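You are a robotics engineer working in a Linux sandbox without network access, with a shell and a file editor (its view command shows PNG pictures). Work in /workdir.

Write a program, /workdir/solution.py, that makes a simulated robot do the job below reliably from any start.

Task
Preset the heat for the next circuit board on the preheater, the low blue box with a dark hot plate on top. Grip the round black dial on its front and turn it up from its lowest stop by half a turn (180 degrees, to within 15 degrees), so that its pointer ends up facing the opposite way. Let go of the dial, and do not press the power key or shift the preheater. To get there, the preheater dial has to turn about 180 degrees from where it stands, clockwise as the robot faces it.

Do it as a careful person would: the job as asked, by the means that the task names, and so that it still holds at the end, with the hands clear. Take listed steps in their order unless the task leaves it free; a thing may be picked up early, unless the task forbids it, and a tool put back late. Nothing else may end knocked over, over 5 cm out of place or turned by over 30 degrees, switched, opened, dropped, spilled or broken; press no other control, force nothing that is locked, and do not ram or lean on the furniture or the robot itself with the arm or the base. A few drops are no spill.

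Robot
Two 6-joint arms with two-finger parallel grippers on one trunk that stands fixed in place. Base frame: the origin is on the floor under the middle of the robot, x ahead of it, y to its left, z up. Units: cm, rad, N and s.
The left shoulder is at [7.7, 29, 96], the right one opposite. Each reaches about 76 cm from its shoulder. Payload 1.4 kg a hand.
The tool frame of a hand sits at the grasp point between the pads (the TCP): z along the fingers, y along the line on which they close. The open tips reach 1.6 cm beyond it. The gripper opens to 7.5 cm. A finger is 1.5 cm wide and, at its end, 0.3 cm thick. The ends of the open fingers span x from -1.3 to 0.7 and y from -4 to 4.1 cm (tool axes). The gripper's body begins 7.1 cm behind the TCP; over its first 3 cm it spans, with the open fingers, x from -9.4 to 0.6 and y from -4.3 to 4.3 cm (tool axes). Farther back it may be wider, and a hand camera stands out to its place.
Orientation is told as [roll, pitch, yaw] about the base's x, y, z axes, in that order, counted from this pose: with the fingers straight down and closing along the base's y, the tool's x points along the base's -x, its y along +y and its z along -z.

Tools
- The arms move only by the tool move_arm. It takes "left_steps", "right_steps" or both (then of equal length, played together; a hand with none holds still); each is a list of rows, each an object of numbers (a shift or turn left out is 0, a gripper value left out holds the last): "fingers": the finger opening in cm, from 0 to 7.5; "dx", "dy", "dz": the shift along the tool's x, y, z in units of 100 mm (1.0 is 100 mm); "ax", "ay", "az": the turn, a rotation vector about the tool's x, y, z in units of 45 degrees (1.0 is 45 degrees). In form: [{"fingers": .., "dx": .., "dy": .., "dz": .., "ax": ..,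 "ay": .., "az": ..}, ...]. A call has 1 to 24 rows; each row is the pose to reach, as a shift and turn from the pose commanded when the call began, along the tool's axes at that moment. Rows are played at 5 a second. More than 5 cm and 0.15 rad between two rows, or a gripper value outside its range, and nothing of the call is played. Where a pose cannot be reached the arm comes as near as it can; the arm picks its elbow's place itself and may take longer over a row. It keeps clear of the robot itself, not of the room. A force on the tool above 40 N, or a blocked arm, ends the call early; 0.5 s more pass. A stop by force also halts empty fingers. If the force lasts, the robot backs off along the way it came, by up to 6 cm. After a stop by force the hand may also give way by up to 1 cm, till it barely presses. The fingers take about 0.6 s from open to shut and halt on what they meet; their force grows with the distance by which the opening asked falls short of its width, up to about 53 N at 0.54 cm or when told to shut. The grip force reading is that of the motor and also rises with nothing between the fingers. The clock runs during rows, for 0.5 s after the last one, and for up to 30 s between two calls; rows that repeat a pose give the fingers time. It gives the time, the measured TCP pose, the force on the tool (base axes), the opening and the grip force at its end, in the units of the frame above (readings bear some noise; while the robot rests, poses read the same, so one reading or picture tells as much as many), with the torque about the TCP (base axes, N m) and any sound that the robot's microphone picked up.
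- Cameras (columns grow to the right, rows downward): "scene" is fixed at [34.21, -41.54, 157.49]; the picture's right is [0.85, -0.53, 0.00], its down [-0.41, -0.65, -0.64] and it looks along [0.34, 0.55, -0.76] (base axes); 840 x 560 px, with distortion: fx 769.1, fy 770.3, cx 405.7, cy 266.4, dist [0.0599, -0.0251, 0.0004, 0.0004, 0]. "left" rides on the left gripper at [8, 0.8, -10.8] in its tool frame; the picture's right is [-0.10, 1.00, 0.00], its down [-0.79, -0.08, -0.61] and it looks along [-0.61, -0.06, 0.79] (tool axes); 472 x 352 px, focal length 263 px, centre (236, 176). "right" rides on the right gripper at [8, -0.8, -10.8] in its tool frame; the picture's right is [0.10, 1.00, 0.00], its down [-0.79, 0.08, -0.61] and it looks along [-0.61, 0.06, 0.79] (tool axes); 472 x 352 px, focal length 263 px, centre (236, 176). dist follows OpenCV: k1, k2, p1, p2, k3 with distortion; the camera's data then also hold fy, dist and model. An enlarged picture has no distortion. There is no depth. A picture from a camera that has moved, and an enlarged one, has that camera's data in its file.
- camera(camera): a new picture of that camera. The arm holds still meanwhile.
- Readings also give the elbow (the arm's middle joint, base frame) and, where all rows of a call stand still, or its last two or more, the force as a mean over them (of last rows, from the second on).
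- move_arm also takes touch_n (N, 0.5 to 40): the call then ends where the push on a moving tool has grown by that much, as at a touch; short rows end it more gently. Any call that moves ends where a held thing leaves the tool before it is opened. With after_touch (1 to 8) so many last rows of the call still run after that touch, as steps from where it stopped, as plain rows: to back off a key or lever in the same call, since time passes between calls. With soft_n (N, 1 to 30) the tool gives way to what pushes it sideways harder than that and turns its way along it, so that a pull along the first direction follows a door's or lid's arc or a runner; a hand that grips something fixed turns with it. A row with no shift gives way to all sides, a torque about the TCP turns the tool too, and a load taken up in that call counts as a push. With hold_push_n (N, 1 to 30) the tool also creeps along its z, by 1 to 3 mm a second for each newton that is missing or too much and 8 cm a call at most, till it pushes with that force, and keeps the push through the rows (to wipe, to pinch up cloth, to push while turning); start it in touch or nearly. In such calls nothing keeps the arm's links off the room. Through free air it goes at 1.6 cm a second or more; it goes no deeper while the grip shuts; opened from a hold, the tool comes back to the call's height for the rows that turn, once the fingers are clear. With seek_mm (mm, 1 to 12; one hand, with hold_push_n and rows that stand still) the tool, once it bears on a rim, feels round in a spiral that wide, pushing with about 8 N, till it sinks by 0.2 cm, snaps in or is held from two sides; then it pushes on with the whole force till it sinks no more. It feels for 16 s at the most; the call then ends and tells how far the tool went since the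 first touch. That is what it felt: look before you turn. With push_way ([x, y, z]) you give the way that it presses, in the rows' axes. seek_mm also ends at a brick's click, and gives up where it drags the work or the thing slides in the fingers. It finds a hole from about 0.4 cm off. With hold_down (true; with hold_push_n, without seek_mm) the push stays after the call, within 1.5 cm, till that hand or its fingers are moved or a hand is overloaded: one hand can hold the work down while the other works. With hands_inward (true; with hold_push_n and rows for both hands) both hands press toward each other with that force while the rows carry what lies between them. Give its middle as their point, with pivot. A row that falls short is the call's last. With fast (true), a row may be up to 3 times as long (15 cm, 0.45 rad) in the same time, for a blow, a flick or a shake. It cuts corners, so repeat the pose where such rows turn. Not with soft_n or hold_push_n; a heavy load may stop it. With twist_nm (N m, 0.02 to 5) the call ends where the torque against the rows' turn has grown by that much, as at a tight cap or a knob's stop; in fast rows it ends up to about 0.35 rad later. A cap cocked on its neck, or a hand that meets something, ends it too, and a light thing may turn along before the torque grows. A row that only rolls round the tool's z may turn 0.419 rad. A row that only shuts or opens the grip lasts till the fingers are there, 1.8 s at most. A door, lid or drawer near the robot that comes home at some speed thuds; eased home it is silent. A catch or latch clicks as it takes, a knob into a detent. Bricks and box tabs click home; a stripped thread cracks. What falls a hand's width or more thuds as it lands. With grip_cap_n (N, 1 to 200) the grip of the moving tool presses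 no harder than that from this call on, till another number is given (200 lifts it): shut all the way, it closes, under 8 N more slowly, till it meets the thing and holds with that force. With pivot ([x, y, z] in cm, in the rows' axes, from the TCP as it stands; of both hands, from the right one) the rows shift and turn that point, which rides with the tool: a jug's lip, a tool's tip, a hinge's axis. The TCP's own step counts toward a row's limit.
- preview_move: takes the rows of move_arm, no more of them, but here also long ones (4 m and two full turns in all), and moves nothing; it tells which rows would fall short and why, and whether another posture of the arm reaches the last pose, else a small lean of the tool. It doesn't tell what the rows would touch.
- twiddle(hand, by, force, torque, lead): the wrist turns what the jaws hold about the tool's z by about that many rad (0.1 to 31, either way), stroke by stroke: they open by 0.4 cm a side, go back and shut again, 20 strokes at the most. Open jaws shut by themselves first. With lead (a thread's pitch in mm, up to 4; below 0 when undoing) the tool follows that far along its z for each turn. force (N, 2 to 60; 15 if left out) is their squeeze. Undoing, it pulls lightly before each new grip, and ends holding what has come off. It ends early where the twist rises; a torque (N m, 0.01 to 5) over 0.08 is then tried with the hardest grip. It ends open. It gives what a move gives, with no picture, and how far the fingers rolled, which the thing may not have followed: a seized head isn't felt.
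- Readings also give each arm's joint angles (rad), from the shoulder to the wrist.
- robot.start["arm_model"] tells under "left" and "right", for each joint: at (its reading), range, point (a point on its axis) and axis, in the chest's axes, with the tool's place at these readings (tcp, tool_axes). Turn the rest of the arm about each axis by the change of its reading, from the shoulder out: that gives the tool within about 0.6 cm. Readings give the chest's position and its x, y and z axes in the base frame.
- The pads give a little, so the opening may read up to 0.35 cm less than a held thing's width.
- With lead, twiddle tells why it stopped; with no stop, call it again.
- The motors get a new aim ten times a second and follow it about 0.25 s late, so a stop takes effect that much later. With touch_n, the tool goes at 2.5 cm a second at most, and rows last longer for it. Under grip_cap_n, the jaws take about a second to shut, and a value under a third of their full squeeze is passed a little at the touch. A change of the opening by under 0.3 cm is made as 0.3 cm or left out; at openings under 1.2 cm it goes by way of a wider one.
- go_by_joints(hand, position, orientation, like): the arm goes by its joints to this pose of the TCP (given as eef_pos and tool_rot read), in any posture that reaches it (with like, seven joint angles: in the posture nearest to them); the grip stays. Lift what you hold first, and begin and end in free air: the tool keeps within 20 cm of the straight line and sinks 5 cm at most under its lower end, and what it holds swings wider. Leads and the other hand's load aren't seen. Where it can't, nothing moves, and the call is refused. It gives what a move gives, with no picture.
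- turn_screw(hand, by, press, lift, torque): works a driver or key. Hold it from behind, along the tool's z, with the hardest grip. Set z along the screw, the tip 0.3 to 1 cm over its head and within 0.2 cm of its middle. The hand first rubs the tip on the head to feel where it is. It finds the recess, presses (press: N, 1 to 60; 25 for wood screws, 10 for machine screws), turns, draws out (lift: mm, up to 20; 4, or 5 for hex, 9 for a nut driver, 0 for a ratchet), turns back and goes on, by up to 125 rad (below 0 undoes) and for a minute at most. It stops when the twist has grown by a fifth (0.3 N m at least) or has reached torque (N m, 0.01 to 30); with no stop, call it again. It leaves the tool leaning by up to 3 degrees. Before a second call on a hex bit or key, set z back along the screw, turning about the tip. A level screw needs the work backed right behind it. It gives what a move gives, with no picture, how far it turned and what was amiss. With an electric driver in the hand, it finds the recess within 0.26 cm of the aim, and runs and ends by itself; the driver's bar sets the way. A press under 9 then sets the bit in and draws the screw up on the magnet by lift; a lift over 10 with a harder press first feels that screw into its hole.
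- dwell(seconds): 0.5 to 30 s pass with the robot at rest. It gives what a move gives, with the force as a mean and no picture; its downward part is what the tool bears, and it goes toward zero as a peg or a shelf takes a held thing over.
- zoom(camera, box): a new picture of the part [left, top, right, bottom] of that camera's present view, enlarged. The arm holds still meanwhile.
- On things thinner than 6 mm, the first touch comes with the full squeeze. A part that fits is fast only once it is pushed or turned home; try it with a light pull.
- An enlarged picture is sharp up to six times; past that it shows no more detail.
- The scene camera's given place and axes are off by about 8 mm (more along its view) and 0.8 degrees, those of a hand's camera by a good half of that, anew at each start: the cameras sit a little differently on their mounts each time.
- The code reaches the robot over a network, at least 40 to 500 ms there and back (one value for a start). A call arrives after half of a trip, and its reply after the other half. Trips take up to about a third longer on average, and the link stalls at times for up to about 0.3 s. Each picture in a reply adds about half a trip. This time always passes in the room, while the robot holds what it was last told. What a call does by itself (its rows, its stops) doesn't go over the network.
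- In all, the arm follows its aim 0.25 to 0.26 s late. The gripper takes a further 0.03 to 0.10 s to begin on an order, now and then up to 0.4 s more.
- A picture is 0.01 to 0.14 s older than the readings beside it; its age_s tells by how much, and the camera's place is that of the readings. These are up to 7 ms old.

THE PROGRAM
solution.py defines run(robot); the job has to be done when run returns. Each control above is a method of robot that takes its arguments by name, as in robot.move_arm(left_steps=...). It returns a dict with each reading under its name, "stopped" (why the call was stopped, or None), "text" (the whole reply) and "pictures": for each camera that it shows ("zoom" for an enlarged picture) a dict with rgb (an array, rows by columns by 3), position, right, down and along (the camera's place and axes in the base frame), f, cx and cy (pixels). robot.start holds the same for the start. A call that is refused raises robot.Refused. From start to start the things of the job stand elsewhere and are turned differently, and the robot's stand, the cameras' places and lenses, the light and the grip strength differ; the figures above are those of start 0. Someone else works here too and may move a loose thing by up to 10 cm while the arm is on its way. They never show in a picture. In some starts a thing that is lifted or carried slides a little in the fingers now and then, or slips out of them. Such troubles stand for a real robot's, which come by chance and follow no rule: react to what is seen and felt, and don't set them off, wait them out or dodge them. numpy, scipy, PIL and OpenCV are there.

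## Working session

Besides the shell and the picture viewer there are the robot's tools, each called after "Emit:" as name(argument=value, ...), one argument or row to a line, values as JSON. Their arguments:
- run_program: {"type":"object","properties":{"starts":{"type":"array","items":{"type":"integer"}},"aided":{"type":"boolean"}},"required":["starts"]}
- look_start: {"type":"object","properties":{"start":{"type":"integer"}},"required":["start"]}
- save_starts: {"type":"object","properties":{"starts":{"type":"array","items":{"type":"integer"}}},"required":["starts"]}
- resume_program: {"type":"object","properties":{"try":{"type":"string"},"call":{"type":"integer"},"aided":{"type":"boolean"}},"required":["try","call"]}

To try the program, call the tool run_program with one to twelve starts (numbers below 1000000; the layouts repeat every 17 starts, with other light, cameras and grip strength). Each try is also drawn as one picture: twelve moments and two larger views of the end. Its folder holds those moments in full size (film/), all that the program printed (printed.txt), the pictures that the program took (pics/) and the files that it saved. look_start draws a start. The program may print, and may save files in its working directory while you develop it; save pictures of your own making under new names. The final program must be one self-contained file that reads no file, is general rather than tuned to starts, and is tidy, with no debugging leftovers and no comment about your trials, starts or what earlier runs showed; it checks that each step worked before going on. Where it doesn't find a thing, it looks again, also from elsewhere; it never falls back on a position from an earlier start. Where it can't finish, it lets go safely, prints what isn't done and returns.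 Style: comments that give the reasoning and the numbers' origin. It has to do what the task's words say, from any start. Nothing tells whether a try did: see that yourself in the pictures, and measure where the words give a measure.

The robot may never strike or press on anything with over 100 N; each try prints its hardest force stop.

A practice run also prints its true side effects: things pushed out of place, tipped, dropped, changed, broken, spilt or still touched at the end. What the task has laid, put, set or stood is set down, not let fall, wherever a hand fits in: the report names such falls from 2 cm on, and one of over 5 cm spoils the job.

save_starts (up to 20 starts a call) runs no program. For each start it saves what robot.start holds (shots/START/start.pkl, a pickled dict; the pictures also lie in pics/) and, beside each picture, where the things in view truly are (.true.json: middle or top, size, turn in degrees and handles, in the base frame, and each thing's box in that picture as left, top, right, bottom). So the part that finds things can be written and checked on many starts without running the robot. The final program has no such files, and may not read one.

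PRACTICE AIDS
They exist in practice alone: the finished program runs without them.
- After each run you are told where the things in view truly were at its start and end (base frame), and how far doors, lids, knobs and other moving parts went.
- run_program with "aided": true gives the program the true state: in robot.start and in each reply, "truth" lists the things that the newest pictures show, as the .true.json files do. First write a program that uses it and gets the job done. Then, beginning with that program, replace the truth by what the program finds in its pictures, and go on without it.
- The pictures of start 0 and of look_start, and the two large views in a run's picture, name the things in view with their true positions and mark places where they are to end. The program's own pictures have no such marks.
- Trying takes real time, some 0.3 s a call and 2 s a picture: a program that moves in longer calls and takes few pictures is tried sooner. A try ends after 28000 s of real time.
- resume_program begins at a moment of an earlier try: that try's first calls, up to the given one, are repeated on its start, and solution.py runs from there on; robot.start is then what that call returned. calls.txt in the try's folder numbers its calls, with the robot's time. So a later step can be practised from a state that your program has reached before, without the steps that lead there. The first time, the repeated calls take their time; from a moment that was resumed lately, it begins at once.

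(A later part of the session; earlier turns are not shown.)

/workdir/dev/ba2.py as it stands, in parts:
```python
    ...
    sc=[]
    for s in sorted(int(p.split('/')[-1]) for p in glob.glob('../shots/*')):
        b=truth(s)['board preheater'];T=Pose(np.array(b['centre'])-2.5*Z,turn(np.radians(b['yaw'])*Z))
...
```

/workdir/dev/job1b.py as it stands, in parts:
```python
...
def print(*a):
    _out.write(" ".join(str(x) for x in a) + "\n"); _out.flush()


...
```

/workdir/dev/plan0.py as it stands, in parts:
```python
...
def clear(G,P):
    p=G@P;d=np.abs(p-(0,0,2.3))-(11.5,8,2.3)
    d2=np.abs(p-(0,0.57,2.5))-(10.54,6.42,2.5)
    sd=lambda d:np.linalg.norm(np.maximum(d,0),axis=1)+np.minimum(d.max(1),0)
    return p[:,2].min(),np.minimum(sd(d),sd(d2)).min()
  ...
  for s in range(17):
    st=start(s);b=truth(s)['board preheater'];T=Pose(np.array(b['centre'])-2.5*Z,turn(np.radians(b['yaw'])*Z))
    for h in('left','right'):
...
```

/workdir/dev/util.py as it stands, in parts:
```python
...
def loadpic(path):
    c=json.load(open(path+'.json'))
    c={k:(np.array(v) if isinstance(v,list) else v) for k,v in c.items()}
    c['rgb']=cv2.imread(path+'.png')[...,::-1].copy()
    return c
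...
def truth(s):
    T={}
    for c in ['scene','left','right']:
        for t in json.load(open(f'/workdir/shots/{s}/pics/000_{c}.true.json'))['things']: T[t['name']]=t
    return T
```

Create /workdir/dev/final.py:
```python
"""Turn the preheater's dial up by half a turn.

The dial's axis lies level and only 2.4 cm above the bench, so the hand cannot sit on that axis and
roll its wrist. It comes down at a slant instead, pinches the dial from both sides and swings round
the dial's axis, stroke by stroke. The arm's readings are off by more than the room there is beside
the dial, so the hand's camera measures fingers and preheater against each other at every step, and
the pointer, not the arm, tells how far the dial has come.

Lengths are in cm. Lean, roll and pointer are in degrees, all other angles in rad.
"""
import cv2
import numpy as np
from scipy.spatial.transform import Rotation

HALF_TURN = 180
CLOSE_ENOUGH = 5  # a third of the 15 degrees allowed; the rest is left for the error of measuring


class Trouble(Exception):
    """A step did not work out."""


# ------------------------------------------------------------------------------------ geometry

X, Y, Z = np.eye(3)


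def turn(vector):
    return Rotation.from_rotvec(vector).as_matrix()


def turn_vector(matrix):
    return Rotation.from_matrix(matrix).as_rotvec()


def level(R):
    """R with its heading kept and its tilt taken out."""
    return turn(np.arctan2(R[1, 0], R[0, 0]) * Z)


def grid(x, y, z):
    return np.stack(np.meshgrid(x, y, z), -1).reshape(-1, 3).astype(float)


class Pose:
    """A frame at p with the axes R; pose @ thing carries points or a pose out of that frame."""

    def __init__(self, p, R):
        self.p, self.R = np.asarray(p, float), np.asarray(R, float)

    def __matmul__(self, other):
        if isinstance(other, Pose):
            return Pose(self.R @ other.p + self.p, self.R @ other.R)
        return np.asarray(other) @ self.R.T + self.p

    def inverse(self):
        return Pose(-self.p @ self.R, self.R.T)

    def nudged(self, shift, spin=(0, 0, 0), about=(0, 0, 0)):
        """Shifted, and spun round its own point `about`, both along the outer axes."""
        centre, R = self @ about, turn(spin)
        return Pose(centre + R @ (self.p - centre) + shift, R @ self.R)


IDENTITY = Pose(np.zeros(3), np.eye(3))


# ------------------------------------------------------------------------------------ shapes

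# The preheater (23 x 16 x 5 cm) in its own frame: the origin is on the bench under its middle, x goes
# to the right as one faces the front, y to the back, z up. The sizes are triangulated from pictures.
FRONT, TOP, PLATE_TOP = -8.04, 4.6, 5.0
PANEL = (-11.27, 11.27), (0.84, 4.25)  # the grey front: x, z
DISPLAY = (-4.255, 1.67), (1.72, 3.34)  # x, z
LABEL = (-3.515, 3.515), (-7.46, -6.46)  # the yellow warning on the top: x, y
PLATE = (-10.54, 10.54), (-5.85, 6.99)  # x, y
KEY, KEY_RADIUS = np.array([9.0, -8.1, 2.655]), 0.747
DIAL = np.array([4.6, -8.0, 2.4])  # where the dial's axis leaves the front
DIAL_FACE = DIAL - 1.63 * Y
SKIRT_RADIUS, FACE_RADIUS = 1.15, 0.863
LABEL_MIDDLE = np.array([0, np.mean(LABEL[1]), TOP])

# A finger in the tool's frame, y counted from its inner face. The tip is the robot's stated one, the
# rest is triangulated from pictures. FLARE and RIDGE are the outlines that the hand's camera sees.
FLARE = (0.7, 0, 1.6), (-0.45, 0, 1.6), (-1.25, 0, 0.69), (-2.1, 0.03, -0.27), (-3.27, 0.12, -1.62)
RIDGE = (0.7, 0.28, 1.45), (0.7, 0.52, 0.3), (0.7, 0.72, -0.85), (0.72, 0.93, -1.6), (0.72, 1.53, -3.1)
HEEL = (0.7, 0, -4.3), (0.7, 2.1, -4.3), (-9.4, 0, -4.3), (-9.4, 2.1, -4.3), (-6.2, 0.2, -3.2)

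# How the colour changes outward across an edge, as weights of red, green and blue.
BRIGHTER, LESS_RED, MORE_BLUE, LESS_YELLOW = (1 / 3, 1 / 3, 1 / 3), (-1, 0, 0), (0, 0, 1), (-1, 0, 1)


def spoke(angle):
    """The direction on the front that lies this far clockwise from straight up."""
    return np.multiply.outer(np.sin(angle), X) + np.multiply.outer(np.cos(angle), Z)


def line(a, b, outward, change, n):
    """n samples of a straight edge, each a point, tangent, outward direction and colour change."""
    a, way = np.array(a, float), np.subtract(b, a)
    return [(a + t * way, way / np.linalg.norm(way), outward, change) for t in (np.arange(n) + 0.5) / n]


def ring(centre, radius, n):
    """n samples of a dark circle that lies parallel to the front."""
    return [(centre + radius * d, np.cross(Y, d), d, BRIGHTER) for d in spoke(np.arange(n) * 2 * np.pi / n)]


def box_edges(view, box):
    """The edges of the preheater that face this camera."""
    eye = box.inverse() @ view.pose.p
    distance = np.linalg.norm(eye - DIAL)
    facing_front, facing_top = (FRONT - eye[1]) / distance, (eye[2] - PLATE_TOP) / distance
    edges = []
    if facing_front > 0.15:
        (left, right), (low, high) = DISPLAY
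        for z, x, sign in ((low, left, -1), (high, right, 1)):
            edges += line((left, FRONT, z), (right, FRONT, z), sign * Z, BRIGHTER, 14)
            edges += line((x, FRONT, low), (x, FRONT, high), sign * X, BRIGHTER, 8)
        (left, right), (low, high) = PANEL
        for z, sign in ((low, -1), (high, 1)):
            edges += line((left, FRONT, z), (right, FRONT, z), sign * Z, LESS_RED, 36)
        edges += line((right, FRONT, low), (right, FRONT, high), X, LESS_RED, 10) + ring(KEY, KEY_RADIUS, 16)

        # The dial shows as the outline of its skirt (0.15 cm thick) and face, and hides what is behind.
        dial = ring(DIAL - 0.04 * Y, SKIRT_RADIUS, 32) + ring(DIAL - 0.15 * Y, SKIRT_RADIUS, 32)
        dial += ring(DIAL_FACE, FACE_RADIUS, 32)
        outline = cv2.convexHull(view.project(box @ [edge[0] for edge in dial]).astype(np.float32))

        def pixels_inside(edge):
            return cv2.pointPolygonTest(outline, tuple(view.project(box @ edge[0])), True)

        edges = [e for e in edges if pixels_inside(e) < -2] + [e for e in dial if pixels_inside(e) < 0.05]

    (left, right), (near, far) = PLATE
    edges += line((left, near, TOP), (right, near, TOP), -Y, MORE_BLUE, 20)
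    if facing_top > 0.2:
        edges += line((left, far, PLATE_TOP), (right, far, PLATE_TOP), Y, MORE_BLUE, 20)
        for x, sign in ((left, -1), (right, 1)):
            z = TOP if sign * eye[0] > right else PLATE_TOP  # a side in view is dark down to its foot
            edges += line((x, near, z), (x, far, z), sign * X, MORE_BLUE, 14)
        (left, right), (near, far) = LABEL
        for y, x, sign in ((near, left, -1), (far, right, 1)):
            edges += line((left, y, TOP), (right, y, TOP), sign * Y, LESS_YELLOW, 10)
            edges += line((x, near, TOP), (x, far, TOP), sign * X, LESS_YELLOW, 3)
    return Edges(edges)


def colour_spots():
    """Points on and round the preheater, with the way they face and their rough brightness and blueness."""
    span = np.linspace
    patches = [
        (grid(span(-3, 3, 8), LABEL_MIDDLE[1], TOP), Z, 0.6, -1.0),  # yellow label
        (grid(np.r_[span(-10.5, -4.5, 6), span(4.5, 10.5, 6)], (-7.3, -6.5), TOP), Z, 0.35, 0.45),  # blue top
        (grid((-11.1, 11.1), span(-5, 7, 6), TOP), Z, 0.35, 0.45),
        (grid(-11.5, span(-7, 7, 6), (1.5, 3.5)), -X, 0.2, 0.45),  # blue sides
        (grid(11.5, span(-7, 7, 6), (1.5, 3.5)), X, 0.2, 0.45),
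        (grid(span(-9.8, 9.8, 8), span(-5, 6.3, 5), PLATE_TOP), Z, 0.25, 0),  # plate
        (grid(np.r_[span(-10.5, -5.2, 5), 2.4, 6.8, 7.5, 10.5], FRONT, (1.2, 2.4, 3.8)), -Y, 0.6, 0),  # panel
        (grid(span(-3.9, 1.2, 6), FRONT, (2.0, 2.9)), -Y, 0.0, 0),  # display
        (grid((4.2, 5.0), (-8.3, -9.5), (2.0, 2.8)), -Y, 0.15, 0),  # dial
        (grid((-12.7, 12.7), span(-8, 8, 6), TOP), Z, 0.9, 0),  # the bench, seen past the top
        (grid(span(-11, 11, 8), 9.2, TOP), Z, 0.9, 0),
    ]
    spots = [(point, *looks) for points, *looks in patches for point in points]
    return [np.array(column) for column in zip(*spots)]


SPOTS, SPOT_FACING, SPOT_BRIGHTNESS, SPOT_BLUENESS = colour_spots()


def finger(points, side, opening):
    return (np.array(points) + opening / 2 * Y) * (1, side, 1)


def finger_edges(opening):
    edges = []
    for side in (-1, 1):
        for outline, outward in ((FLARE, -side * Y), (RIDGE, side * Y)):
            points = finger(outline, side, opening)
            for a, b in zip(points, points[1:]):
                edges += line(a, b, outward, BRIGHTER, 5)
        edges += line(*finger(((0.7, 0.05, 1.6), (0.7, 0.2, 1.6)), side, opening), Z, BRIGHTER, 4)
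    return Edges(edges)


def hand_parts(opening):
    """The corners of the two fingers and of the gripper's body."""
    half = max(opening / 2 + 2.3, 4.3)
    fingers = [finger(FLARE + RIDGE + HEEL, side, opening) for side in (-1, 1)]
    return fingers + [grid((-9.4, 0.7), (-half, half), (-4.3, -10.1))]


# ------------------------------------------------------------------------------------ seeing

class View:
    """A picture with its camera."""

    def __init__(self, picture):
        self.rgb = picture["rgb"].astype(np.float32)
        self.pose = Pose(picture["position"], np.transpose([picture[k] for k in ("right", "down", "along")]))
        self.f = np.array([picture["f"], picture.get("fy", picture["f"])])
        self.centre = np.array([picture["cx"], picture["cy"]]) - 0.5  # arrays count from a pixel's middle
        self.k = picture.get("dist", (0, 0))[:2]  # the other terms come to well under a pixel
        self.free = np.ones(self.rgb.shape[:2], np.float32)
        self.light = cv2.GaussianBlur(self.rgb.mean(2), (0, 0), 6) + 15  # contrast is judged against this

    def stretch(self, xy):
        r2 = np.minimum((xy ** 2).sum(-1, keepdims=True), 2.0)
        return 1 + self.k[0] * r2 + self.k[1] * r2 ** 2

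    def project(self, points):
        d = (points - self.pose.p) @ self.pose.R
        xy = d[..., :2] / np.maximum(d[..., 2:], 1.0)
        return xy * self.stretch(xy) * self.f + self.centre

    def ray(self, pixel):
        xy = (pixel - self.centre) / self.f
        return self.pose.R @ np.append(xy / self.stretch(xy), 1.0)

    def hide(self, parts, margin):
        """Leave out the pixels that these convex parts cover."""
        for part in parts:
            hull = cv2.convexHull(np.clip(self.project(part), -3000, 3000).astype(np.int32))
            cv2.fillConvexPoly(self.free, hull, 0)
            cv2.polylines(self.free, [hull], True, 0, 2 * margin + 1)


def sample(image, pixels):
    """The image's values between its pixels, 0 outside it."""
    flat = pixels.reshape(-1, 2).astype(np.float32)
    rows = np.resize(flat, (len(flat) // 1000 + 1, 1000, 2))  # remap takes no very long rows
    values = cv2.remap(image, rows, None, cv2.INTER_LINEAR).reshape(len(rows) * 1000, -1)
    return values[:len(flat)].reshape(pixels.shape[:-1] + image.shape[2:])


class Edges:
    """Edge samples of a rigid thing, and the means to lay them on a picture."""

    def __init__(self, edges):
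        self.points, self.tangents, self.outward, self.change = (np.array(column) for column in zip(*edges))

    def in_picture(self, view, pose):
        at, ahead, out = (view.project(pose @ (self.points + 0.05 * d)) for d in (0, self.tangents, self.outward))
        normal = (ahead - at)[:, ::-1] * (1, -1)
        normal *= np.sign((normal * (out - at)).sum(1, keepdims=True))
        return at[:, None], (normal / (np.linalg.norm(normal, axis=1, keepdims=True) + 1e-9))[:, None]

    def contrast(self, view, image, at, across):
        step = np.einsum("nmc,nc->nm", sample(image, at + across) - sample(image, at - across), self.change)
        return step / (sample(view.light, at) + 1e-3) * (sample(view.free, at) > 0.99)

    def slide(self, view, pose, reach, ranges):
        """Try all shifts up to `reach` pixels at these shares of the range; the pose with most contrast."""
        image = cv2.GaussianBlur(view.rgb, (0, 0), 1.2)
        steps = np.arange(-reach, reach + 1, 1.5)
        shifts = grid(steps, steps, 0)[:, :2]
        sight = pose @ self.points.mean(0) - view.pose.p
        best, best_score = pose, -np.inf
        for share in ranges:
            trial = pose.nudged(sight * (share - 1))
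            at, normal = self.in_picture(view, trial)
            # Clipped, so that many fair edges count for more than a few strong ones.
            score = np.clip(self.contrast(view, image, at + shifts, 1.5 * normal), -0.15, 0.3).sum(0)
            if score.max() > best_score:
                shift = shifts[score.argmax()] / view.f * share * (sight @ view.pose.R[:, 2])
                best, best_score = trial.nudged(view.pose.R[:, :2] @ shift), score.max()
        return best

    def find(self, view, image, pose, reach):
        """For each sample the strongest near edge along its normal, that normal, and a weight of 0 to 1."""
        at, normal = self.in_picture(view, pose)
        offsets = np.arange(-reach, reach + 0.1, 0.25)
        contrast = self.contrast(view, image, at + offsets[:, None] * normal, 0.75 * normal)
        inner = contrast[:, 1:-1]
        peak = inner * (inner >= np.maximum(contrast[:, :-2], contrast[:, 2:]))
        pick = (np.minimum(peak, 0.5) * np.exp(-(offsets[1:-1] / reach) ** 2)).argmax(1)
        each = np.arange(len(pick))
        a, b, c = (contrast[each, pick + i] for i in range(3))
        offset = offsets[pick + 1] + 0.125 * np.clip((a - c) / np.minimum(a - 2 * b + c, -1e-6), -1, 1)
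        weight = np.clip((peak[each, pick] - 0.03) / 0.1, 0, 1)  # a step of 3 % may be mere grain
        return at[:, 0] + offset[:, None] * normal[:, 0], normal[:, 0], weight

    def fit(self, view, pose, prior, spread):
        """Refine the pose by robust least squares, held lightly to `prior` (spread: cm, rad).

        Gives the pose, which samples lie on an edge to within a pixel, and which are in sight.
        """
        image = cv2.GaussianBlur(view.rgb, (0, 0), 0.7)
        about = self.points.mean(0)
        firmness = np.repeat(1 / np.array(spread), 3)

        def miss(trial):
            return ((view.project(trial @ self.points) - found) * normal).sum(1)

        for reach in (6, 4, 3, 2, 2):
            found, normal, weight = self.find(view, image, pose, reach)
            for _ in range(3):
                error = miss(pose)
                slope = np.transpose([miss(pose.nudged(d[:3], d[3:], about)) - error for d in 1e-4 * np.eye(6)])
                trust = np.sqrt(weight) / (1 + (3 * error / reach) ** 2)
                off = np.r_[pose @ about - prior @ about, turn_vector(pose.R @ prior.R.T)]
                system = np.vstack([slope / 1e-4 * trust[:, None], np.diag(firmness)])
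                step = np.linalg.lstsq(system, -np.r_[error * trust, off * firmness], rcond=None)[0]
                pose = pose.nudged(step[:3], step[3:], about)
        seen = sample(view.free, view.project(pose @ self.points)) > 0.99
        return pose, seen & (np.abs(miss(pose)) < 0.8) & (weight > 0.3), seen


def match_box(view, guess, reach=20):
    """The preheater's pose near a guess, or None unless its edges, the dial's among them, bear it out."""
    best, best_share = None, 0.65  # the long edges alone, which fit at any sideways shift, make up about half
    for ranges in ((0.98, 1, 1.02), (0.9, 0.93, 0.96), (1.04, 1.07, 1.1)):
        rough = box_edges(view, guess).slide(view, guess, reach, ranges)
        edges = box_edges(view, rough)
        box, good, seen = edges.fit(view, rough, guess, (2, 0.04))
        on_dial = np.linalg.norm((edges.points - DIAL)[:, ::2], axis=1) < SKIRT_RADIUS + 0.01
        share = good.sum() / max(seen.sum(), 100)
        if share > best_share and (good & on_dial).sum() >= 0.4 * (seen & on_dial).sum():
            best, best_share = box, share
        if best_share > 0.85:
            break
    return best


def likeness(view, colours, labels, turns):
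    """For many poses (label's middle, axes): how the picture's colours correlate with the preheater's."""
    points = labels[:, None] + (SPOTS - LABEL_MIDDLE) @ turns.transpose(0, 2, 1)
    sight = view.pose.p - points
    facing = (sight * (SPOT_FACING @ turns.transpose(0, 2, 1))).sum(-1) / np.linalg.norm(sight, axis=-1)
    brightness, blueness, free = np.moveaxis(sample(colours, view.project(points)), -1, 0)
    weight = np.clip(3 * facing, 0, 1)
    in_sight = (weight * free).sum(1) / (weight.sum(1) + 1e-6)
    weight = weight * free / ((weight * free).sum(1, keepdims=True) + 1e-6)
    score = 0
    for seen, wanted in ((brightness, SPOT_BRIGHTNESS), (blueness, SPOT_BLUENESS)):
        a, b = seen - (weight * seen).sum(1, keepdims=True), wanted - (weight @ wanted)[:, None]
        ab, aa, bb = ((weight * product).sum(1) for product in (a * b, a * a, b * b))
        score = score + 0.5 * ab / np.sqrt((aa + 1e-3) * (bb + 1e-3))
    return score * np.minimum(1, in_sight / 0.6)


def search_box(view, tilt):
    """Find the preheater anywhere in a picture whose camera may be tilted by `tilt`; None if it isn't there.

    Each yellow patch near blue may be the label. Round it, all headings and heights are tried for
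    their colours; the best is narrowed down by resampling and then has to pass the test of its edges.
    """
    rgb = cv2.GaussianBlur(view.rgb, (0, 0), 0.8)
    grey = rgb.mean(2)
    white = rgb[grey >= np.percentile(grey, 75)].mean(0) + 1  # the pale bench gives the colour cast
    r, g, b = np.moveaxis(rgb / white, -1, 0)
    blueness = (b - r) / (b + r + 0.15)
    colours = np.dstack([np.minimum((r + g + b) / 3, 1) ** 0.7, np.clip(blueness, -0.6, 0.3), view.free])
    yellow = ((np.minimum(r, g) - b) / (r + b + 0.15) > 0.17) & (g > 0.65 * r) & (view.free > 0)
    count, marks = cv2.connectedComponents(cv2.dilate(yellow.astype(np.uint8), np.ones((5, 5))))
    blue_nearby = cv2.blur((blueness > 0.08).astype(np.float32), (15, 15))
    patches = [np.argwhere(yellow & (marks == i)) for i in range(1, count)]
    patches = sorted((p for p in patches if len(p) >= 4), key=lambda p: -blue_nearby[tuple(p.T)].sum())

    # Any height of a work top; a partly hidden label has its middle off to one side.
    height, heading, aside = grid(np.arange(60, 112, 3), np.radians(np.arange(0, 360, 8)), (-2, 0, 2)).T
    upright = turn(np.outer(heading, Z))
    random = np.random.default_rng(0)
    for patch in patches[:6]:
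        ray = view.ray(patch.mean(0)[::-1])
        depth = (height - view.pose.p[2]) / min(ray[2], -1e-3)
        labels = view.pose.p + np.outer(depth, ray) + aside[:, None] * upright[:, :, 0]
        score = likeness(view, colours, labels, upright) * (depth > 10)
        if score.max() < 0.25:
            continue
        label, R = labels[score.argmax()], upright[score.argmax()]
        # Shift, share of the range and turn, each spread over about half a step of the coarse search.
        mean, spread = np.zeros(7), np.diag(np.square([0.4, 0.4, 0.4, 0.04, tilt, tilt, 0.07]))
        for _ in range(12):
            d = random.multivariate_normal(mean, spread, 200)
            labels, turns = label + d[:, :3] + np.outer(d[:, 3], label - view.pose.p), turn(d[:, 4:]) @ R
            cost = 0.005 * (d[:, 4:6] ** 2).sum(1) / tilt ** 2 - likeness(view, colours, labels, turns)
            best = np.argsort(cost)[:25]
            mean, spread = d[best].mean(0), 0.4 * spread + np.cov(d[best].T)
        box = match_box(view, Pose(labels[best[0]] - turns[best[0]] @ LABEL_MIDDLE, turns[best[0]]), 6)
        if box is not None:
            return box
    return None


def pointer_angle(view, box):
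    """Where the white bar on the dial's face points, clockwise from straight up."""
    def brightness(offsets):
        return sample(view.rgb.mean(2), view.project(box @ (DIAL_FACE + offsets)))

    radii = np.linspace(0.3, 0.68, 20)  # the bar runs from 0.2 to 0.8 cm; farther out the flutes glint
    angles = np.radians(np.arange(0, 360, 2))
    around = brightness(radii[:, None, None] * spoke(angles)).mean(0)
    rough, white, black = angles[around.argmax()], around.max(), np.median(around)
    # Half a millimetre off the middle would skew that by 5 degrees, so take the bar's own direction.
    across = np.linspace(-0.22, 0.22, 45)
    strip = brightness(radii[:, None, None] * spoke(rough) + across[:, None] * spoke(rough + np.pi / 2))
    bar = np.maximum(strip - (white + black) / 2, 0)
    slope = np.polyfit(radii, bar @ across / (bar.sum(1) + 1e-6), 1)[0]
    if white < 1.5 * black or not bar.any(1).all() or abs(slope) > 0.3:
        raise Trouble("the dial's pointer cannot be made out")
    return np.degrees(rough + np.arctan(slope))


# ------------------------------------------------------------------------------------ moving

FINGERS_DOWN = np.diag([-1.0, 1.0, -1.0])  # the tool's axes at zero roll, pitch and yaw
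JOINTS = [0, 1, 3, 4, 5, 6]  # the third of the seven angles belongs to no joint
ELBOW = 2
SLACK = np.array([4, 15, 10, 9, 6, 7]) * 1e-3  # how far friction keeps each joint behind its aim, measured
WIDE_OPEN = 7.5


class Arm:
    """One arm with its camera. Its poses are those of the fingers as that camera sees them."""

    def __init__(self, robot, hand):
        self.robot, self.hand, self.side = robot, hand, 1 if hand == "left" else -1
        model = robot.start["arm_model"][hand]
        chest = Pose(robot.start["chest position"], np.transpose(robot.start["chest axes"]))
        self.home, self.limits = np.array(model["at"])[JOINTS], np.array(model["range"])[JOINTS]
        self.points = chest @ np.array(model["point"])[JOINTS]
        axes = np.array(model["axis"])[JOINTS] @ chest.R.T
        self.axes = axes / np.linalg.norm(axes, axis=1, keepdims=True)
        self.tool = Pose(chest @ model["tcp"], turn(turn_vector(chest.R @ np.transpose(model["tool_axes"]))))
        self.mount, self.mount_share, self.backdrop = IDENTITY, 0, 0
        self.read(robot.start)
        self.aim = self.joints

    def read(self, reply):
        self.joints = np.array(reply[f"{self.hand}_joint angles"])[JOINTS]
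        self.opening = reply[f"{self.hand}_gripper_width"]
        R = Rotation.from_euler("xyz", reply[f"{self.hand}_tool_rot"]).as_matrix() @ FINGERS_DOWN
        self.reading = Pose(reply[f"{self.hand}_eef_pos"], R)

    @property
    def pose(self):
        return self.reading @ self.mount

    def forward(self, joints):
        """The tool's pose and its change with each joint; a rad of turn counts as 20 cm, the hand's length."""
        link, points, axes = IDENTITY, [], []
        for point, axis, R in zip(self.points, self.axes, turn(self.axes * (joints - self.home)[:, None])):
            points.append(link @ point)
            axes.append(link.R @ axis)
            link = link @ Pose(point - R @ point, R)
        tool = link @ self.tool
        return tool, np.vstack([np.cross(axes, tool.p - points).T, 20 * np.transpose(axes)])

    def solve(self, pose, joints, margin=0.03):
        """Joint angles for a pose, `margin` inside their limits (thrice that for the elbow), or None."""
        goal = pose @ self.mount.inverse()
        low, high = self.limits[:, 0] + margin, self.limits[:, 1] - margin
        low[ELBOW] += 2 * margin
        for _ in range(40):
            tool, slope = self.forward(joints)
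            miss = np.r_[goal.p - tool.p, 20 * turn_vector(goal.R @ tool.R.T)]
            if np.linalg.norm(miss) < 0.005:
                return joints
            step = slope.T @ np.linalg.solve(slope @ slope.T + 0.1 * np.eye(6), miss)
            joints = np.clip(joints + step / max(1, np.abs(step).max() / 0.35), low, high)
        return None

    def send(self, rows, **options):
        reply = self.robot.move_arm(**{f"{self.hand}_steps": rows}, **options)
        self.read(reply)
        if reply["stopped"]:
            self.aim = self.joints
            raise Trouble(f"the {self.hand} arm was stopped ({reply['stopped']})")

    def set_fingers(self, opening, **options):
        self.send([{"fingers": opening}] * 2, **options)

    def follow(self, poses, holding=False):
        """Go through the poses, a row each, aiming each joint ahead by its slack in the way that it moves."""
        aims, joints, last, lead = [], self.joints, self.joints, self.aim - self.joints
        for pose in poses:
            joints = self.solve(pose, joints)
            if joints is None:
                raise Trouble(f"the way is out of the {self.hand} arm's reach")
            moving = np.abs(joints - last) > 0.0015  # more than the readings' rounding
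            lead, last = np.where(moving, np.sign(joints - last) * SLACK, lead), np.where(moving, joints, last)
            aims.append(joints + lead)
        while aims:  # a call has 24 rows, and two of them let the arm come to rest before a picture
            origin, rows = self.forward(self.aim)[0].inverse(), []
            for aim in aims[:22]:
                step = origin @ self.forward(aim)[0]
                values = np.r_[step.p / 10, turn_vector(step.R) / (np.pi / 4)].tolist()
                rows.append(dict(zip(("dx", "dy", "dz", "ax", "ay", "az"), values)))
            self.aim, aims = aim, aims[22:]
            self.send(rows + 2 * rows[-1:])
        miss = poses[-1].inverse() @ self.pose
        if np.linalg.norm(miss.p) > 2 or np.linalg.norm(turn_vector(miss.R)) > 0.1:  # twice the joints' give
            self.aim = self.joints
            raise Trouble(f"the {self.hand} arm fell short")
        if not holding:  # in free air any lag beyond the slack is sag, which the next move makes up for
            self.aim = self.joints + np.clip(self.aim - self.joints, -1.2 * SLACK, 1.2 * SLACK)

    def move(self, goal, pace=2.0):
        """Go straight to a pose by `pace` cm and 0.07 rad a row, under half of what a row may be."""
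        start = self.pose
        shift, spin = goal.p - start.p, turn_vector(goal.R @ start.R.T)
        n = int(max(np.linalg.norm(shift) / pace, np.linalg.norm(spin) / 0.07)) + 1
        self.follow([start.nudged(t * shift, t * spin) for t in np.arange(1, n + 1) / n])

    def hover(self, x, y, pitch, inward):
        """Hold the open hand 8 cm above the shoulder's height, y to its own side, pitched ahead and turned in."""
        R = turn(-self.side * inward * Z) @ turn(-pitch * Y) @ FINGERS_DOWN
        self.move(Pose((x, self.side * y, 104), R))
        if self.opening < WIDE_OPEN - 0.3:
            self.set_fingers(WIDE_OPEN)

    def park(self):
        """Wait in front of the own shoulder, out of the other arm's way."""
        self.hover(30, 33, 0.35, 0)

    def look(self):
        picture = self.robot.camera(camera=self.hand)["pictures"][self.hand]
        if self.opening > WIDE_OPEN - 0.3:
            self.find_fingers(picture)
        view = View(picture)
        view.hide([self.pose @ part for part in hand_parts(self.opening)], 3 if self.mount_share else 12)
        return view

    def find_fingers(self, picture):
        """Learn how the camera sits, from the fingers' outline; it is off by some 6 mm and under a degree.

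        The dark fingers stay put from picture to picture while all else moves, so the brightest of
        all pictures, pixel by pixel, shows them against a pale ground.
        """
        self.backdrop = np.maximum(self.backdrop, picture["rgb"])
        view, edges = View(dict(picture, rgb=self.backdrop)), finger_edges(self.opening)
        rough = edges.slide(view, self.reading, 24, (0.9, 0.925, 0.95, 0.975, 1, 1.025, 1.05, 1.075, 1.1))
        pose, good, _ = edges.fit(view, rough, self.reading, (0.6, 0.012))
        if good.mean() > max(self.mount_share, 0.75):  # one finger and some chance edges would not pass
            self.mount, self.mount_share = self.reading.inverse() @ pose, good.mean()


# ------------------------------------------------------------------------------------ the grip

# The hand leans from the dial's axis and rolls round it (0: from above, clockwise counts up). At a lean
# of 41 degrees the fingers' flared edge is parallel to the front. For each lean, these are the rolls at
# which, by the outlines above, the fingers stay 3 mm and body and camera 7 mm off bench and preheater.
ROLLS = {41: (-50, 60), 38: (-50, 50), 44: (-45, 45), 47: (-40, 40)}
LONGEST_STROKE = 50  # so four strokes do, with some to spare for slack

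# The grasp point lies this far before the front and off the axis: the pads then cover the outer 1.1 cm
# of the dial and keep 0.5 cm from the front.
GRIP_OUT, GRIP_UP = 1.95, 0.85
DIAL_WIDTH = 2.0
GAP = DIAL_WIDTH + 1.2  # thrice the arm's scatter on each side, yet 2 cm short of the power key

# Stations of the hand, as cm back from the grip and up.
APPROACH = (10, 11), (8, 6), (5, 2.5)  # each is safe for the error left after a look from the one before
STAND_OFF = (2.4, 0.6)  # the fingers are a good centimetre clear of the dial's face

# Places to look from if the scene camera's view is blocked: x, y, pitch and turn inward of the hand.
# Pitched by 0.7 rad, the camera shows the bench past the fingertips rather than behind the fingers.
LOOKOUTS = (32, 22, 0.7, 0.45), (36, 8, 0.7, 0), (34, 30, 0.7, 0), (32, 14, 0.7, 0.8)


def grip_pose(lean, roll, back=0.0, lift=0.0):
    """The hand's pose in the preheater's frame; its camera is on the low side, facing the front."""
    lean, radial = np.radians(lean), spoke(np.radians(roll))
    z, x = np.cos(lean) * Y - np.sin(lean) * radial, -np.sin(lean) * Y - np.cos(lean) * radial
    return Pose(DIAL - (GRIP_OUT + back) * Y + GRIP_UP * radial + lift * Z, np.transpose([x, np.cross(z, x), z]))


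# A bearing is the preheater in terms of an arm's readings: the dial's place and a rotation vector. The
# preheater stands level, so a tilt in that rotation is the hand's own error. It has to be heeded in
# turning the hand, but not in shifting it.

def bearing_of(box, hand):
    return np.r_[hand.p + level(box.R) @ (DIAL - box.inverse() @ hand.p), turn_vector(box.R)]


def box_from(bearing, hand):
    """Where the preheater should appear to the camera of a hand at this pose."""
    R = turn(bearing[3:])
    return Pose(hand.p - R @ (DIAL + (hand.p - bearing[:3]) @ level(R)), R)


def place(bearing, pose):
    """The reading at which the hand has this pose in the preheater's frame."""
    R = turn(bearing[3:])
    return Pose(bearing[:3] + level(R) @ (pose.p - DIAL), R @ pose.R)


def choose_sweep(arms, bearing, failed):
    """The arm, the lean and the span of rolls that give long strokes with room all round."""
    options = []
    for arm in arms:
        for lean, (first, last) in ROLLS.items():
            rolls, bend, joints = np.arange(first, last + 1, 5), [], arm.home
            for roll in rolls:
                # The margin is the 6 degrees by which the readings may be off.
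                found = [arm.solve(place(bearing, grip_pose(lean, roll, *at)), joints, 0.1) for at in ((), STAND_OFF)]
                reached = all(angles is not None for angles in found)
                bend.append(min(found[0][ELBOW], 1.0) if reached else 0)
                joints = found[0] if reached else joints
            for i, low in enumerate(rolls):
                for j, high in enumerate(rolls):
                    if 10 <= high - low <= LONGEST_STROKE and min(bend[i:j + 1]) > 0:
                        # In degrees of stroke: a steep roll brings a finger near the bench, a stretched
                        # elbow is less exact, and the arm on the dial's own side has more room.
                        merit = high - low - 0.6 * max(-low, high) + 15 * min(bend[i:j + 1]) - abs(lean - 41)
                        merit += 0.05 * arm.side * bearing[1]
                        merit -= 20 * sum(arm is other and abs((low + high) / 2 - roll) < 10 for other, roll in failed)
                        options.append((merit, arm, lean, low, high))
    for _, arm, lean, low, high in sorted(options, key=lambda option: -option[0]):
        way_in = [place(bearing, grip_pose(lean, (low + high) / 2, *at)) for at in APPROACH]
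        if all(arm.solve(pose, arm.home, 0.06) is not None for pose in way_in):
            return arm, lean, low, high
    raise Trouble("the dial is out of reach")


# ------------------------------------------------------------------------------------ the job

class Job:
    def __init__(self, robot):
        self.robot = robot
        self.arms = [Arm(robot, hand) for hand in ("left", "right")]
        self.arm, self.lean = None, None  # set while an arm is at the preheater
        self.rolls, self.bearings = None, None  # the sweep's ends and middle, and the bearing at each
        self.failed = []
        self.first_pointer, self.turned = None, 0.0
        self.squeeze = 10  # N: ample for a small knob, and the pads slide before they drag much on it

    def attempt(self):
        bearing = self.find_preheater()
        for arm in self.arms:
            arm.park()
        self.approach(bearing)
        self.turn_dial()

    def find_preheater(self):
        """A rough bearing from any camera; the arms may hide the preheater, so they move between looks."""
        def sightings():
            yield None
            for arm in self.arms:
                for lookout in LOOKOUTS[:1]:
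                    arm.hover(*lookout)
                    yield arm
                    yield None
                arm.park()
            for lookout in LOOKOUTS[1:]:
                for arm in self.arms:
                    arm.hover(*lookout)
                    yield arm
                    yield None
                    arm.park()

        for arm in sightings():
            # The scene camera is tilted by about 0.8 degrees, a hand's by 2 to 6.
            if arm is None:
                box = search_box(View(self.robot.camera(camera="scene")["pictures"]["scene"]), 0.015)
            else:
                box = search_box(arm.look(), 0.06)
            if box is not None:
                dial = box @ DIAL if arm is None else bearing_of(box, arm.pose)[:3]
                return np.r_[dial, turn_vector(level(box.R))]
        raise Trouble("the preheater is nowhere to be seen")

    def bearing(self, roll):
        """The readings' error swings round with the hand, so the bearing depends on the roll."""
        return np.array([np.interp(roll, self.rolls, column) for column in self.bearings.T])

    def goal(self, roll, station=()):
        return place(self.bearing(roll), grip_pose(self.lean, roll, *station))

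    def visit(self, roll, station=(), pace=2.0, search=False):
        """Move to a station, look at the preheater from there and update the bearings."""
        arm, bearing = self.arm, self.bearing(roll)
        arm.move(self.goal(roll, station), pace)
        for _ in range(2):
            view = arm.look()
            box = match_box(view, box_from(bearing, arm.pose)) or (search_box(view, 0.06) if search else None)
            if box is not None:
                break
        else:
            raise Trouble("the preheater is not where it was")
        weights = 1 - np.abs(self.rolls - roll) / max(np.ptp(self.rolls), 1)
        self.bearings += np.outer(weights, bearing_of(box, arm.pose) - bearing)
        return view, box

    def approach(self, bearing):
        """Come down in steps with a look at each, then go over the sweep once without touching."""
        self.arm, self.lean, low, high = choose_sweep(self.arms, bearing, self.failed)
        roll = (low + high) / 2
        self.rolls, self.bearings = np.array([roll]), np.array([bearing])
        self.arm.look()
        for station in APPROACH:
            self.visit(roll, station, search=True)
        if not self.arm.mount_share:
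            raise Trouble("the fingers cannot be made out")

        # What is in reach has changed a little now that the readings' error is known.
        bearing = self.bearing(roll)
        _, self.lean, low, high = choose_sweep([self.arm], bearing, self.failed)
        self.rolls, self.bearings = np.linspace(low, high, 3), np.tile(bearing, (3, 1))
        self.arm.set_fingers(GAP)
        for roll in self.rolls[1], high, low:
            view, box = self.visit(roll, STAND_OFF)
        self.read_dial(view, box)

    def read_dial(self, view, box):
        """Measure how far the dial has come, in a picture of its face enlarged four times."""
        size = np.array(view.rgb.shape[1::-1])
        corner = np.clip(view.project(box @ DIAL_FACE) - size / 8, 0, size * 3 / 4).astype(int)
        reply = self.robot.zoom(camera=self.arm.hand, box=np.r_[corner, corner + size // 4].tolist())
        pointer = pointer_angle(View(reply["pictures"]["zoom"]), box)
        if self.first_pointer is None:
            self.first_pointer = pointer
        self.turned = (pointer - self.first_pointer + 60) % 360 - 60  # the dial's whole travel is 240 degrees

    def turn_dial(self):
        low, _, high = self.rolls
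        roll, place_at_first = low, self.bearings[0, :3].copy()
        for _ in range(30):  # the shortest sweep takes 18 strokes
            before, rest = self.turned, HALF_TURN - self.turned
            if abs(rest) <= CLOSE_ENOUGH:
                return
            step = rest / np.ceil(abs(rest) / (high - low))  # even strokes leave no scrap for the last
            start = low if step > 0 else high
            if roll != start:
                self.visit(start, STAND_OFF)
            if np.linalg.norm(self.bearings[0, :3] - place_at_first) > 1.5:  # far more than the joints' play
                raise Trouble("the preheater has moved")
            roll = start + step
            self.stroke(start, roll)
            self.read_dial(*self.visit(roll, STAND_OFF, pace=0.8))
            if abs(step) > 9 and (self.turned - before) / step < 0.3:
                if self.squeeze >= 30:
                    raise Trouble("the dial does not follow the fingers")
                self.squeeze += 10
        raise Trouble("the dial does not come to its mark")

    def stroke(self, start, end):
        """From the stand-off: go round the dial, pinch it, roll from start to end and open again."""
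        arm, wanted = self.arm, grip_pose(self.lean, start).p
        for allowed in (0.45, 0.55, 0.7):  # the pads overlap the dial by 0.8 cm at the least
            _, box = self.visit(start, pace=0.5)
            if np.linalg.norm(box.inverse() @ arm.pose.p - wanted) < allowed:
                break
        else:
            raise Trouble("the fingers do not come to the dial")
        arm.set_fingers(0, grip_cap_n=self.squeeze)
        if abs(arm.opening - DIAL_WIDTH) > 0.5:  # the pads may give by 0.35 cm
            raise Trouble("the fingers have missed the dial")
        rolls = np.linspace(start, end, int(abs(end - start) / 3) + 2)[1:]  # 15 degrees a second at most
        arm.follow([self.goal(roll) for roll in rolls], holding=True)
        arm.set_fingers(GAP)
        if arm.opening < GAP - 0.4:
            raise Trouble("the fingers do not open")

    def withdraw(self):
        """Let go, draw straight back off the dial and rise, as far as the first station of the approach."""
        arm = self.arm
        if arm is None:
            return
        if arm.opening < GAP - 0.4:
            arm.set_fingers(GAP)
        bearing = self.bearings.mean(0)
        _, inward, up = level(turn(bearing[3:])).T
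        for back, lift in (STAND_OFF, APPROACH[0]):
            offset = arm.pose.p - bearing[:3]
            shift = -inward * max(0, GRIP_OUT + back + offset @ inward) + up * max(0, lift - offset @ up)
            if np.linalg.norm(shift) > 1:
                arm.move(arm.pose.nudged(shift), pace=1.0)
        self.arm = None


def run(robot):
    job = Job(robot)
    for _ in range(4):
        try:
            job.attempt()
            trouble = None
        except (Trouble, robot.Refused) as error:
            trouble = error
            if job.arm is not None:
                job.failed.append((job.arm, job.rolls.mean()))
        try:
            job.withdraw()
        except (Trouble, robot.Refused) as error:
            print(f"Not done: the dial is at {job.turned:.0f} degrees and the hand may not be clear, as {error}.")
            return
        if trouble is None:
            print(f"Done: the dial is turned up by {job.turned:.0f} degrees and the hands are clear.")
            return
        print(f"Let go, as {trouble}.")
    print(f"Not done: the dial was last seen turned by {job.turned:.0f} of {HALF_TURN} degrees.")
```

```text
New file created successfully at /workdir/dev/final.py
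```

```bash
cd /workdir/dev; cat > t_final1.py <<'EOF'
from final import *
from util import start,truth,loadpic
import glob,time,pickle
np.set_printoptions(precision=2,suppress=True,linewidth=220)
def T_of(s):
    b=truth(s)['board preheater'];return Pose(np.array(b['centre'])-2.5*Z,turn(np.radians(b['yaw'])*Z))
S=sorted(int(p.split('/')[-1]) for p in glob.glob('../shots/*'))
errs=[]
def rep(tag,B,T):
    if B is None: print(tag,'none');return
    e=np.r_[B@DIAL-T@DIAL,np.degrees(turn_vector(B.R@T.R.T))];errs.append(e)
    if np.linalg.norm(e[:3])>3 or np.linalg.norm(e[3:])>3: print(tag,e)
t=time.time()
for s in S: rep(s,search_box(View(start(s)['pictures']['scene']),0.015),T_of(s))
print(len(S),(time.time()-t)/len(S))
for d in sorted(glob.glob('../runs/01[0-2]*')):
    s=int(d.split('start')[1]);f=sorted(glob.glob(d+'/pics/*scene.png'))[-1][:-4]
    rep(d,search_box(View(loadpic(f)),0.015),T_of(s))
errs=np.array(errs);print(errs.mean(0),errs.std(0),np.abs(errs).max(0))
true={1:185,4:179.7,5:178.4,7:178.9,9:182.4,10:181.8,14:179.8,15:181.4,16:179.9,19:174.1}
for s,v in true.items():
    a=[pointer_angle(View(pic),Pose(p,R)) for pic,p,R in pickle.load(open(f'../runs/012_start{s}/log.pkl','rb'))['zooms']]
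    print(s,np.array(a),'err %.1f'%((a[1]-a[0])%360-v))
EOF
python t_final1.py
```

```text
4 none
12 none
21 none
26 [ 1.78  2.32  2.01  0.14 -1.69  0.56]
100 [ 3.16  0.04 -1.5   0.55 -0.06 -0.24]
101 none
102 [ 3.42  1.34 -1.63  2.76  0.21  1.44]
108 [-3.35  0.03  1.13 -0.4  -0.15 -0.94]
57 0.23376991874293276
../runs/012_start12 none
../runs/012_start6 none
[-0.07  0.16 -0.14  0.36 -0.14  0.15] [1.26 0.83 0.97 0.77 0.93 0.79] [3.42 2.32 2.71 2.76 2.56 2.11]
1 [239.78  64.84] err 0.1
4 [240.12  59.67] err -0.1
5 [239.9   58.51] err 0.2
7 [239.47  58.85] err 0.5
9 [239.65  62.54] err 0.5
10 [239.99  61.33] err -0.5
14 [239.88  59.98] err 0.3
15 [239.37  61.86] err 1.1
16 [240.22  59.41] err -0.7
19 [240.19  54.07] err -0.2
```

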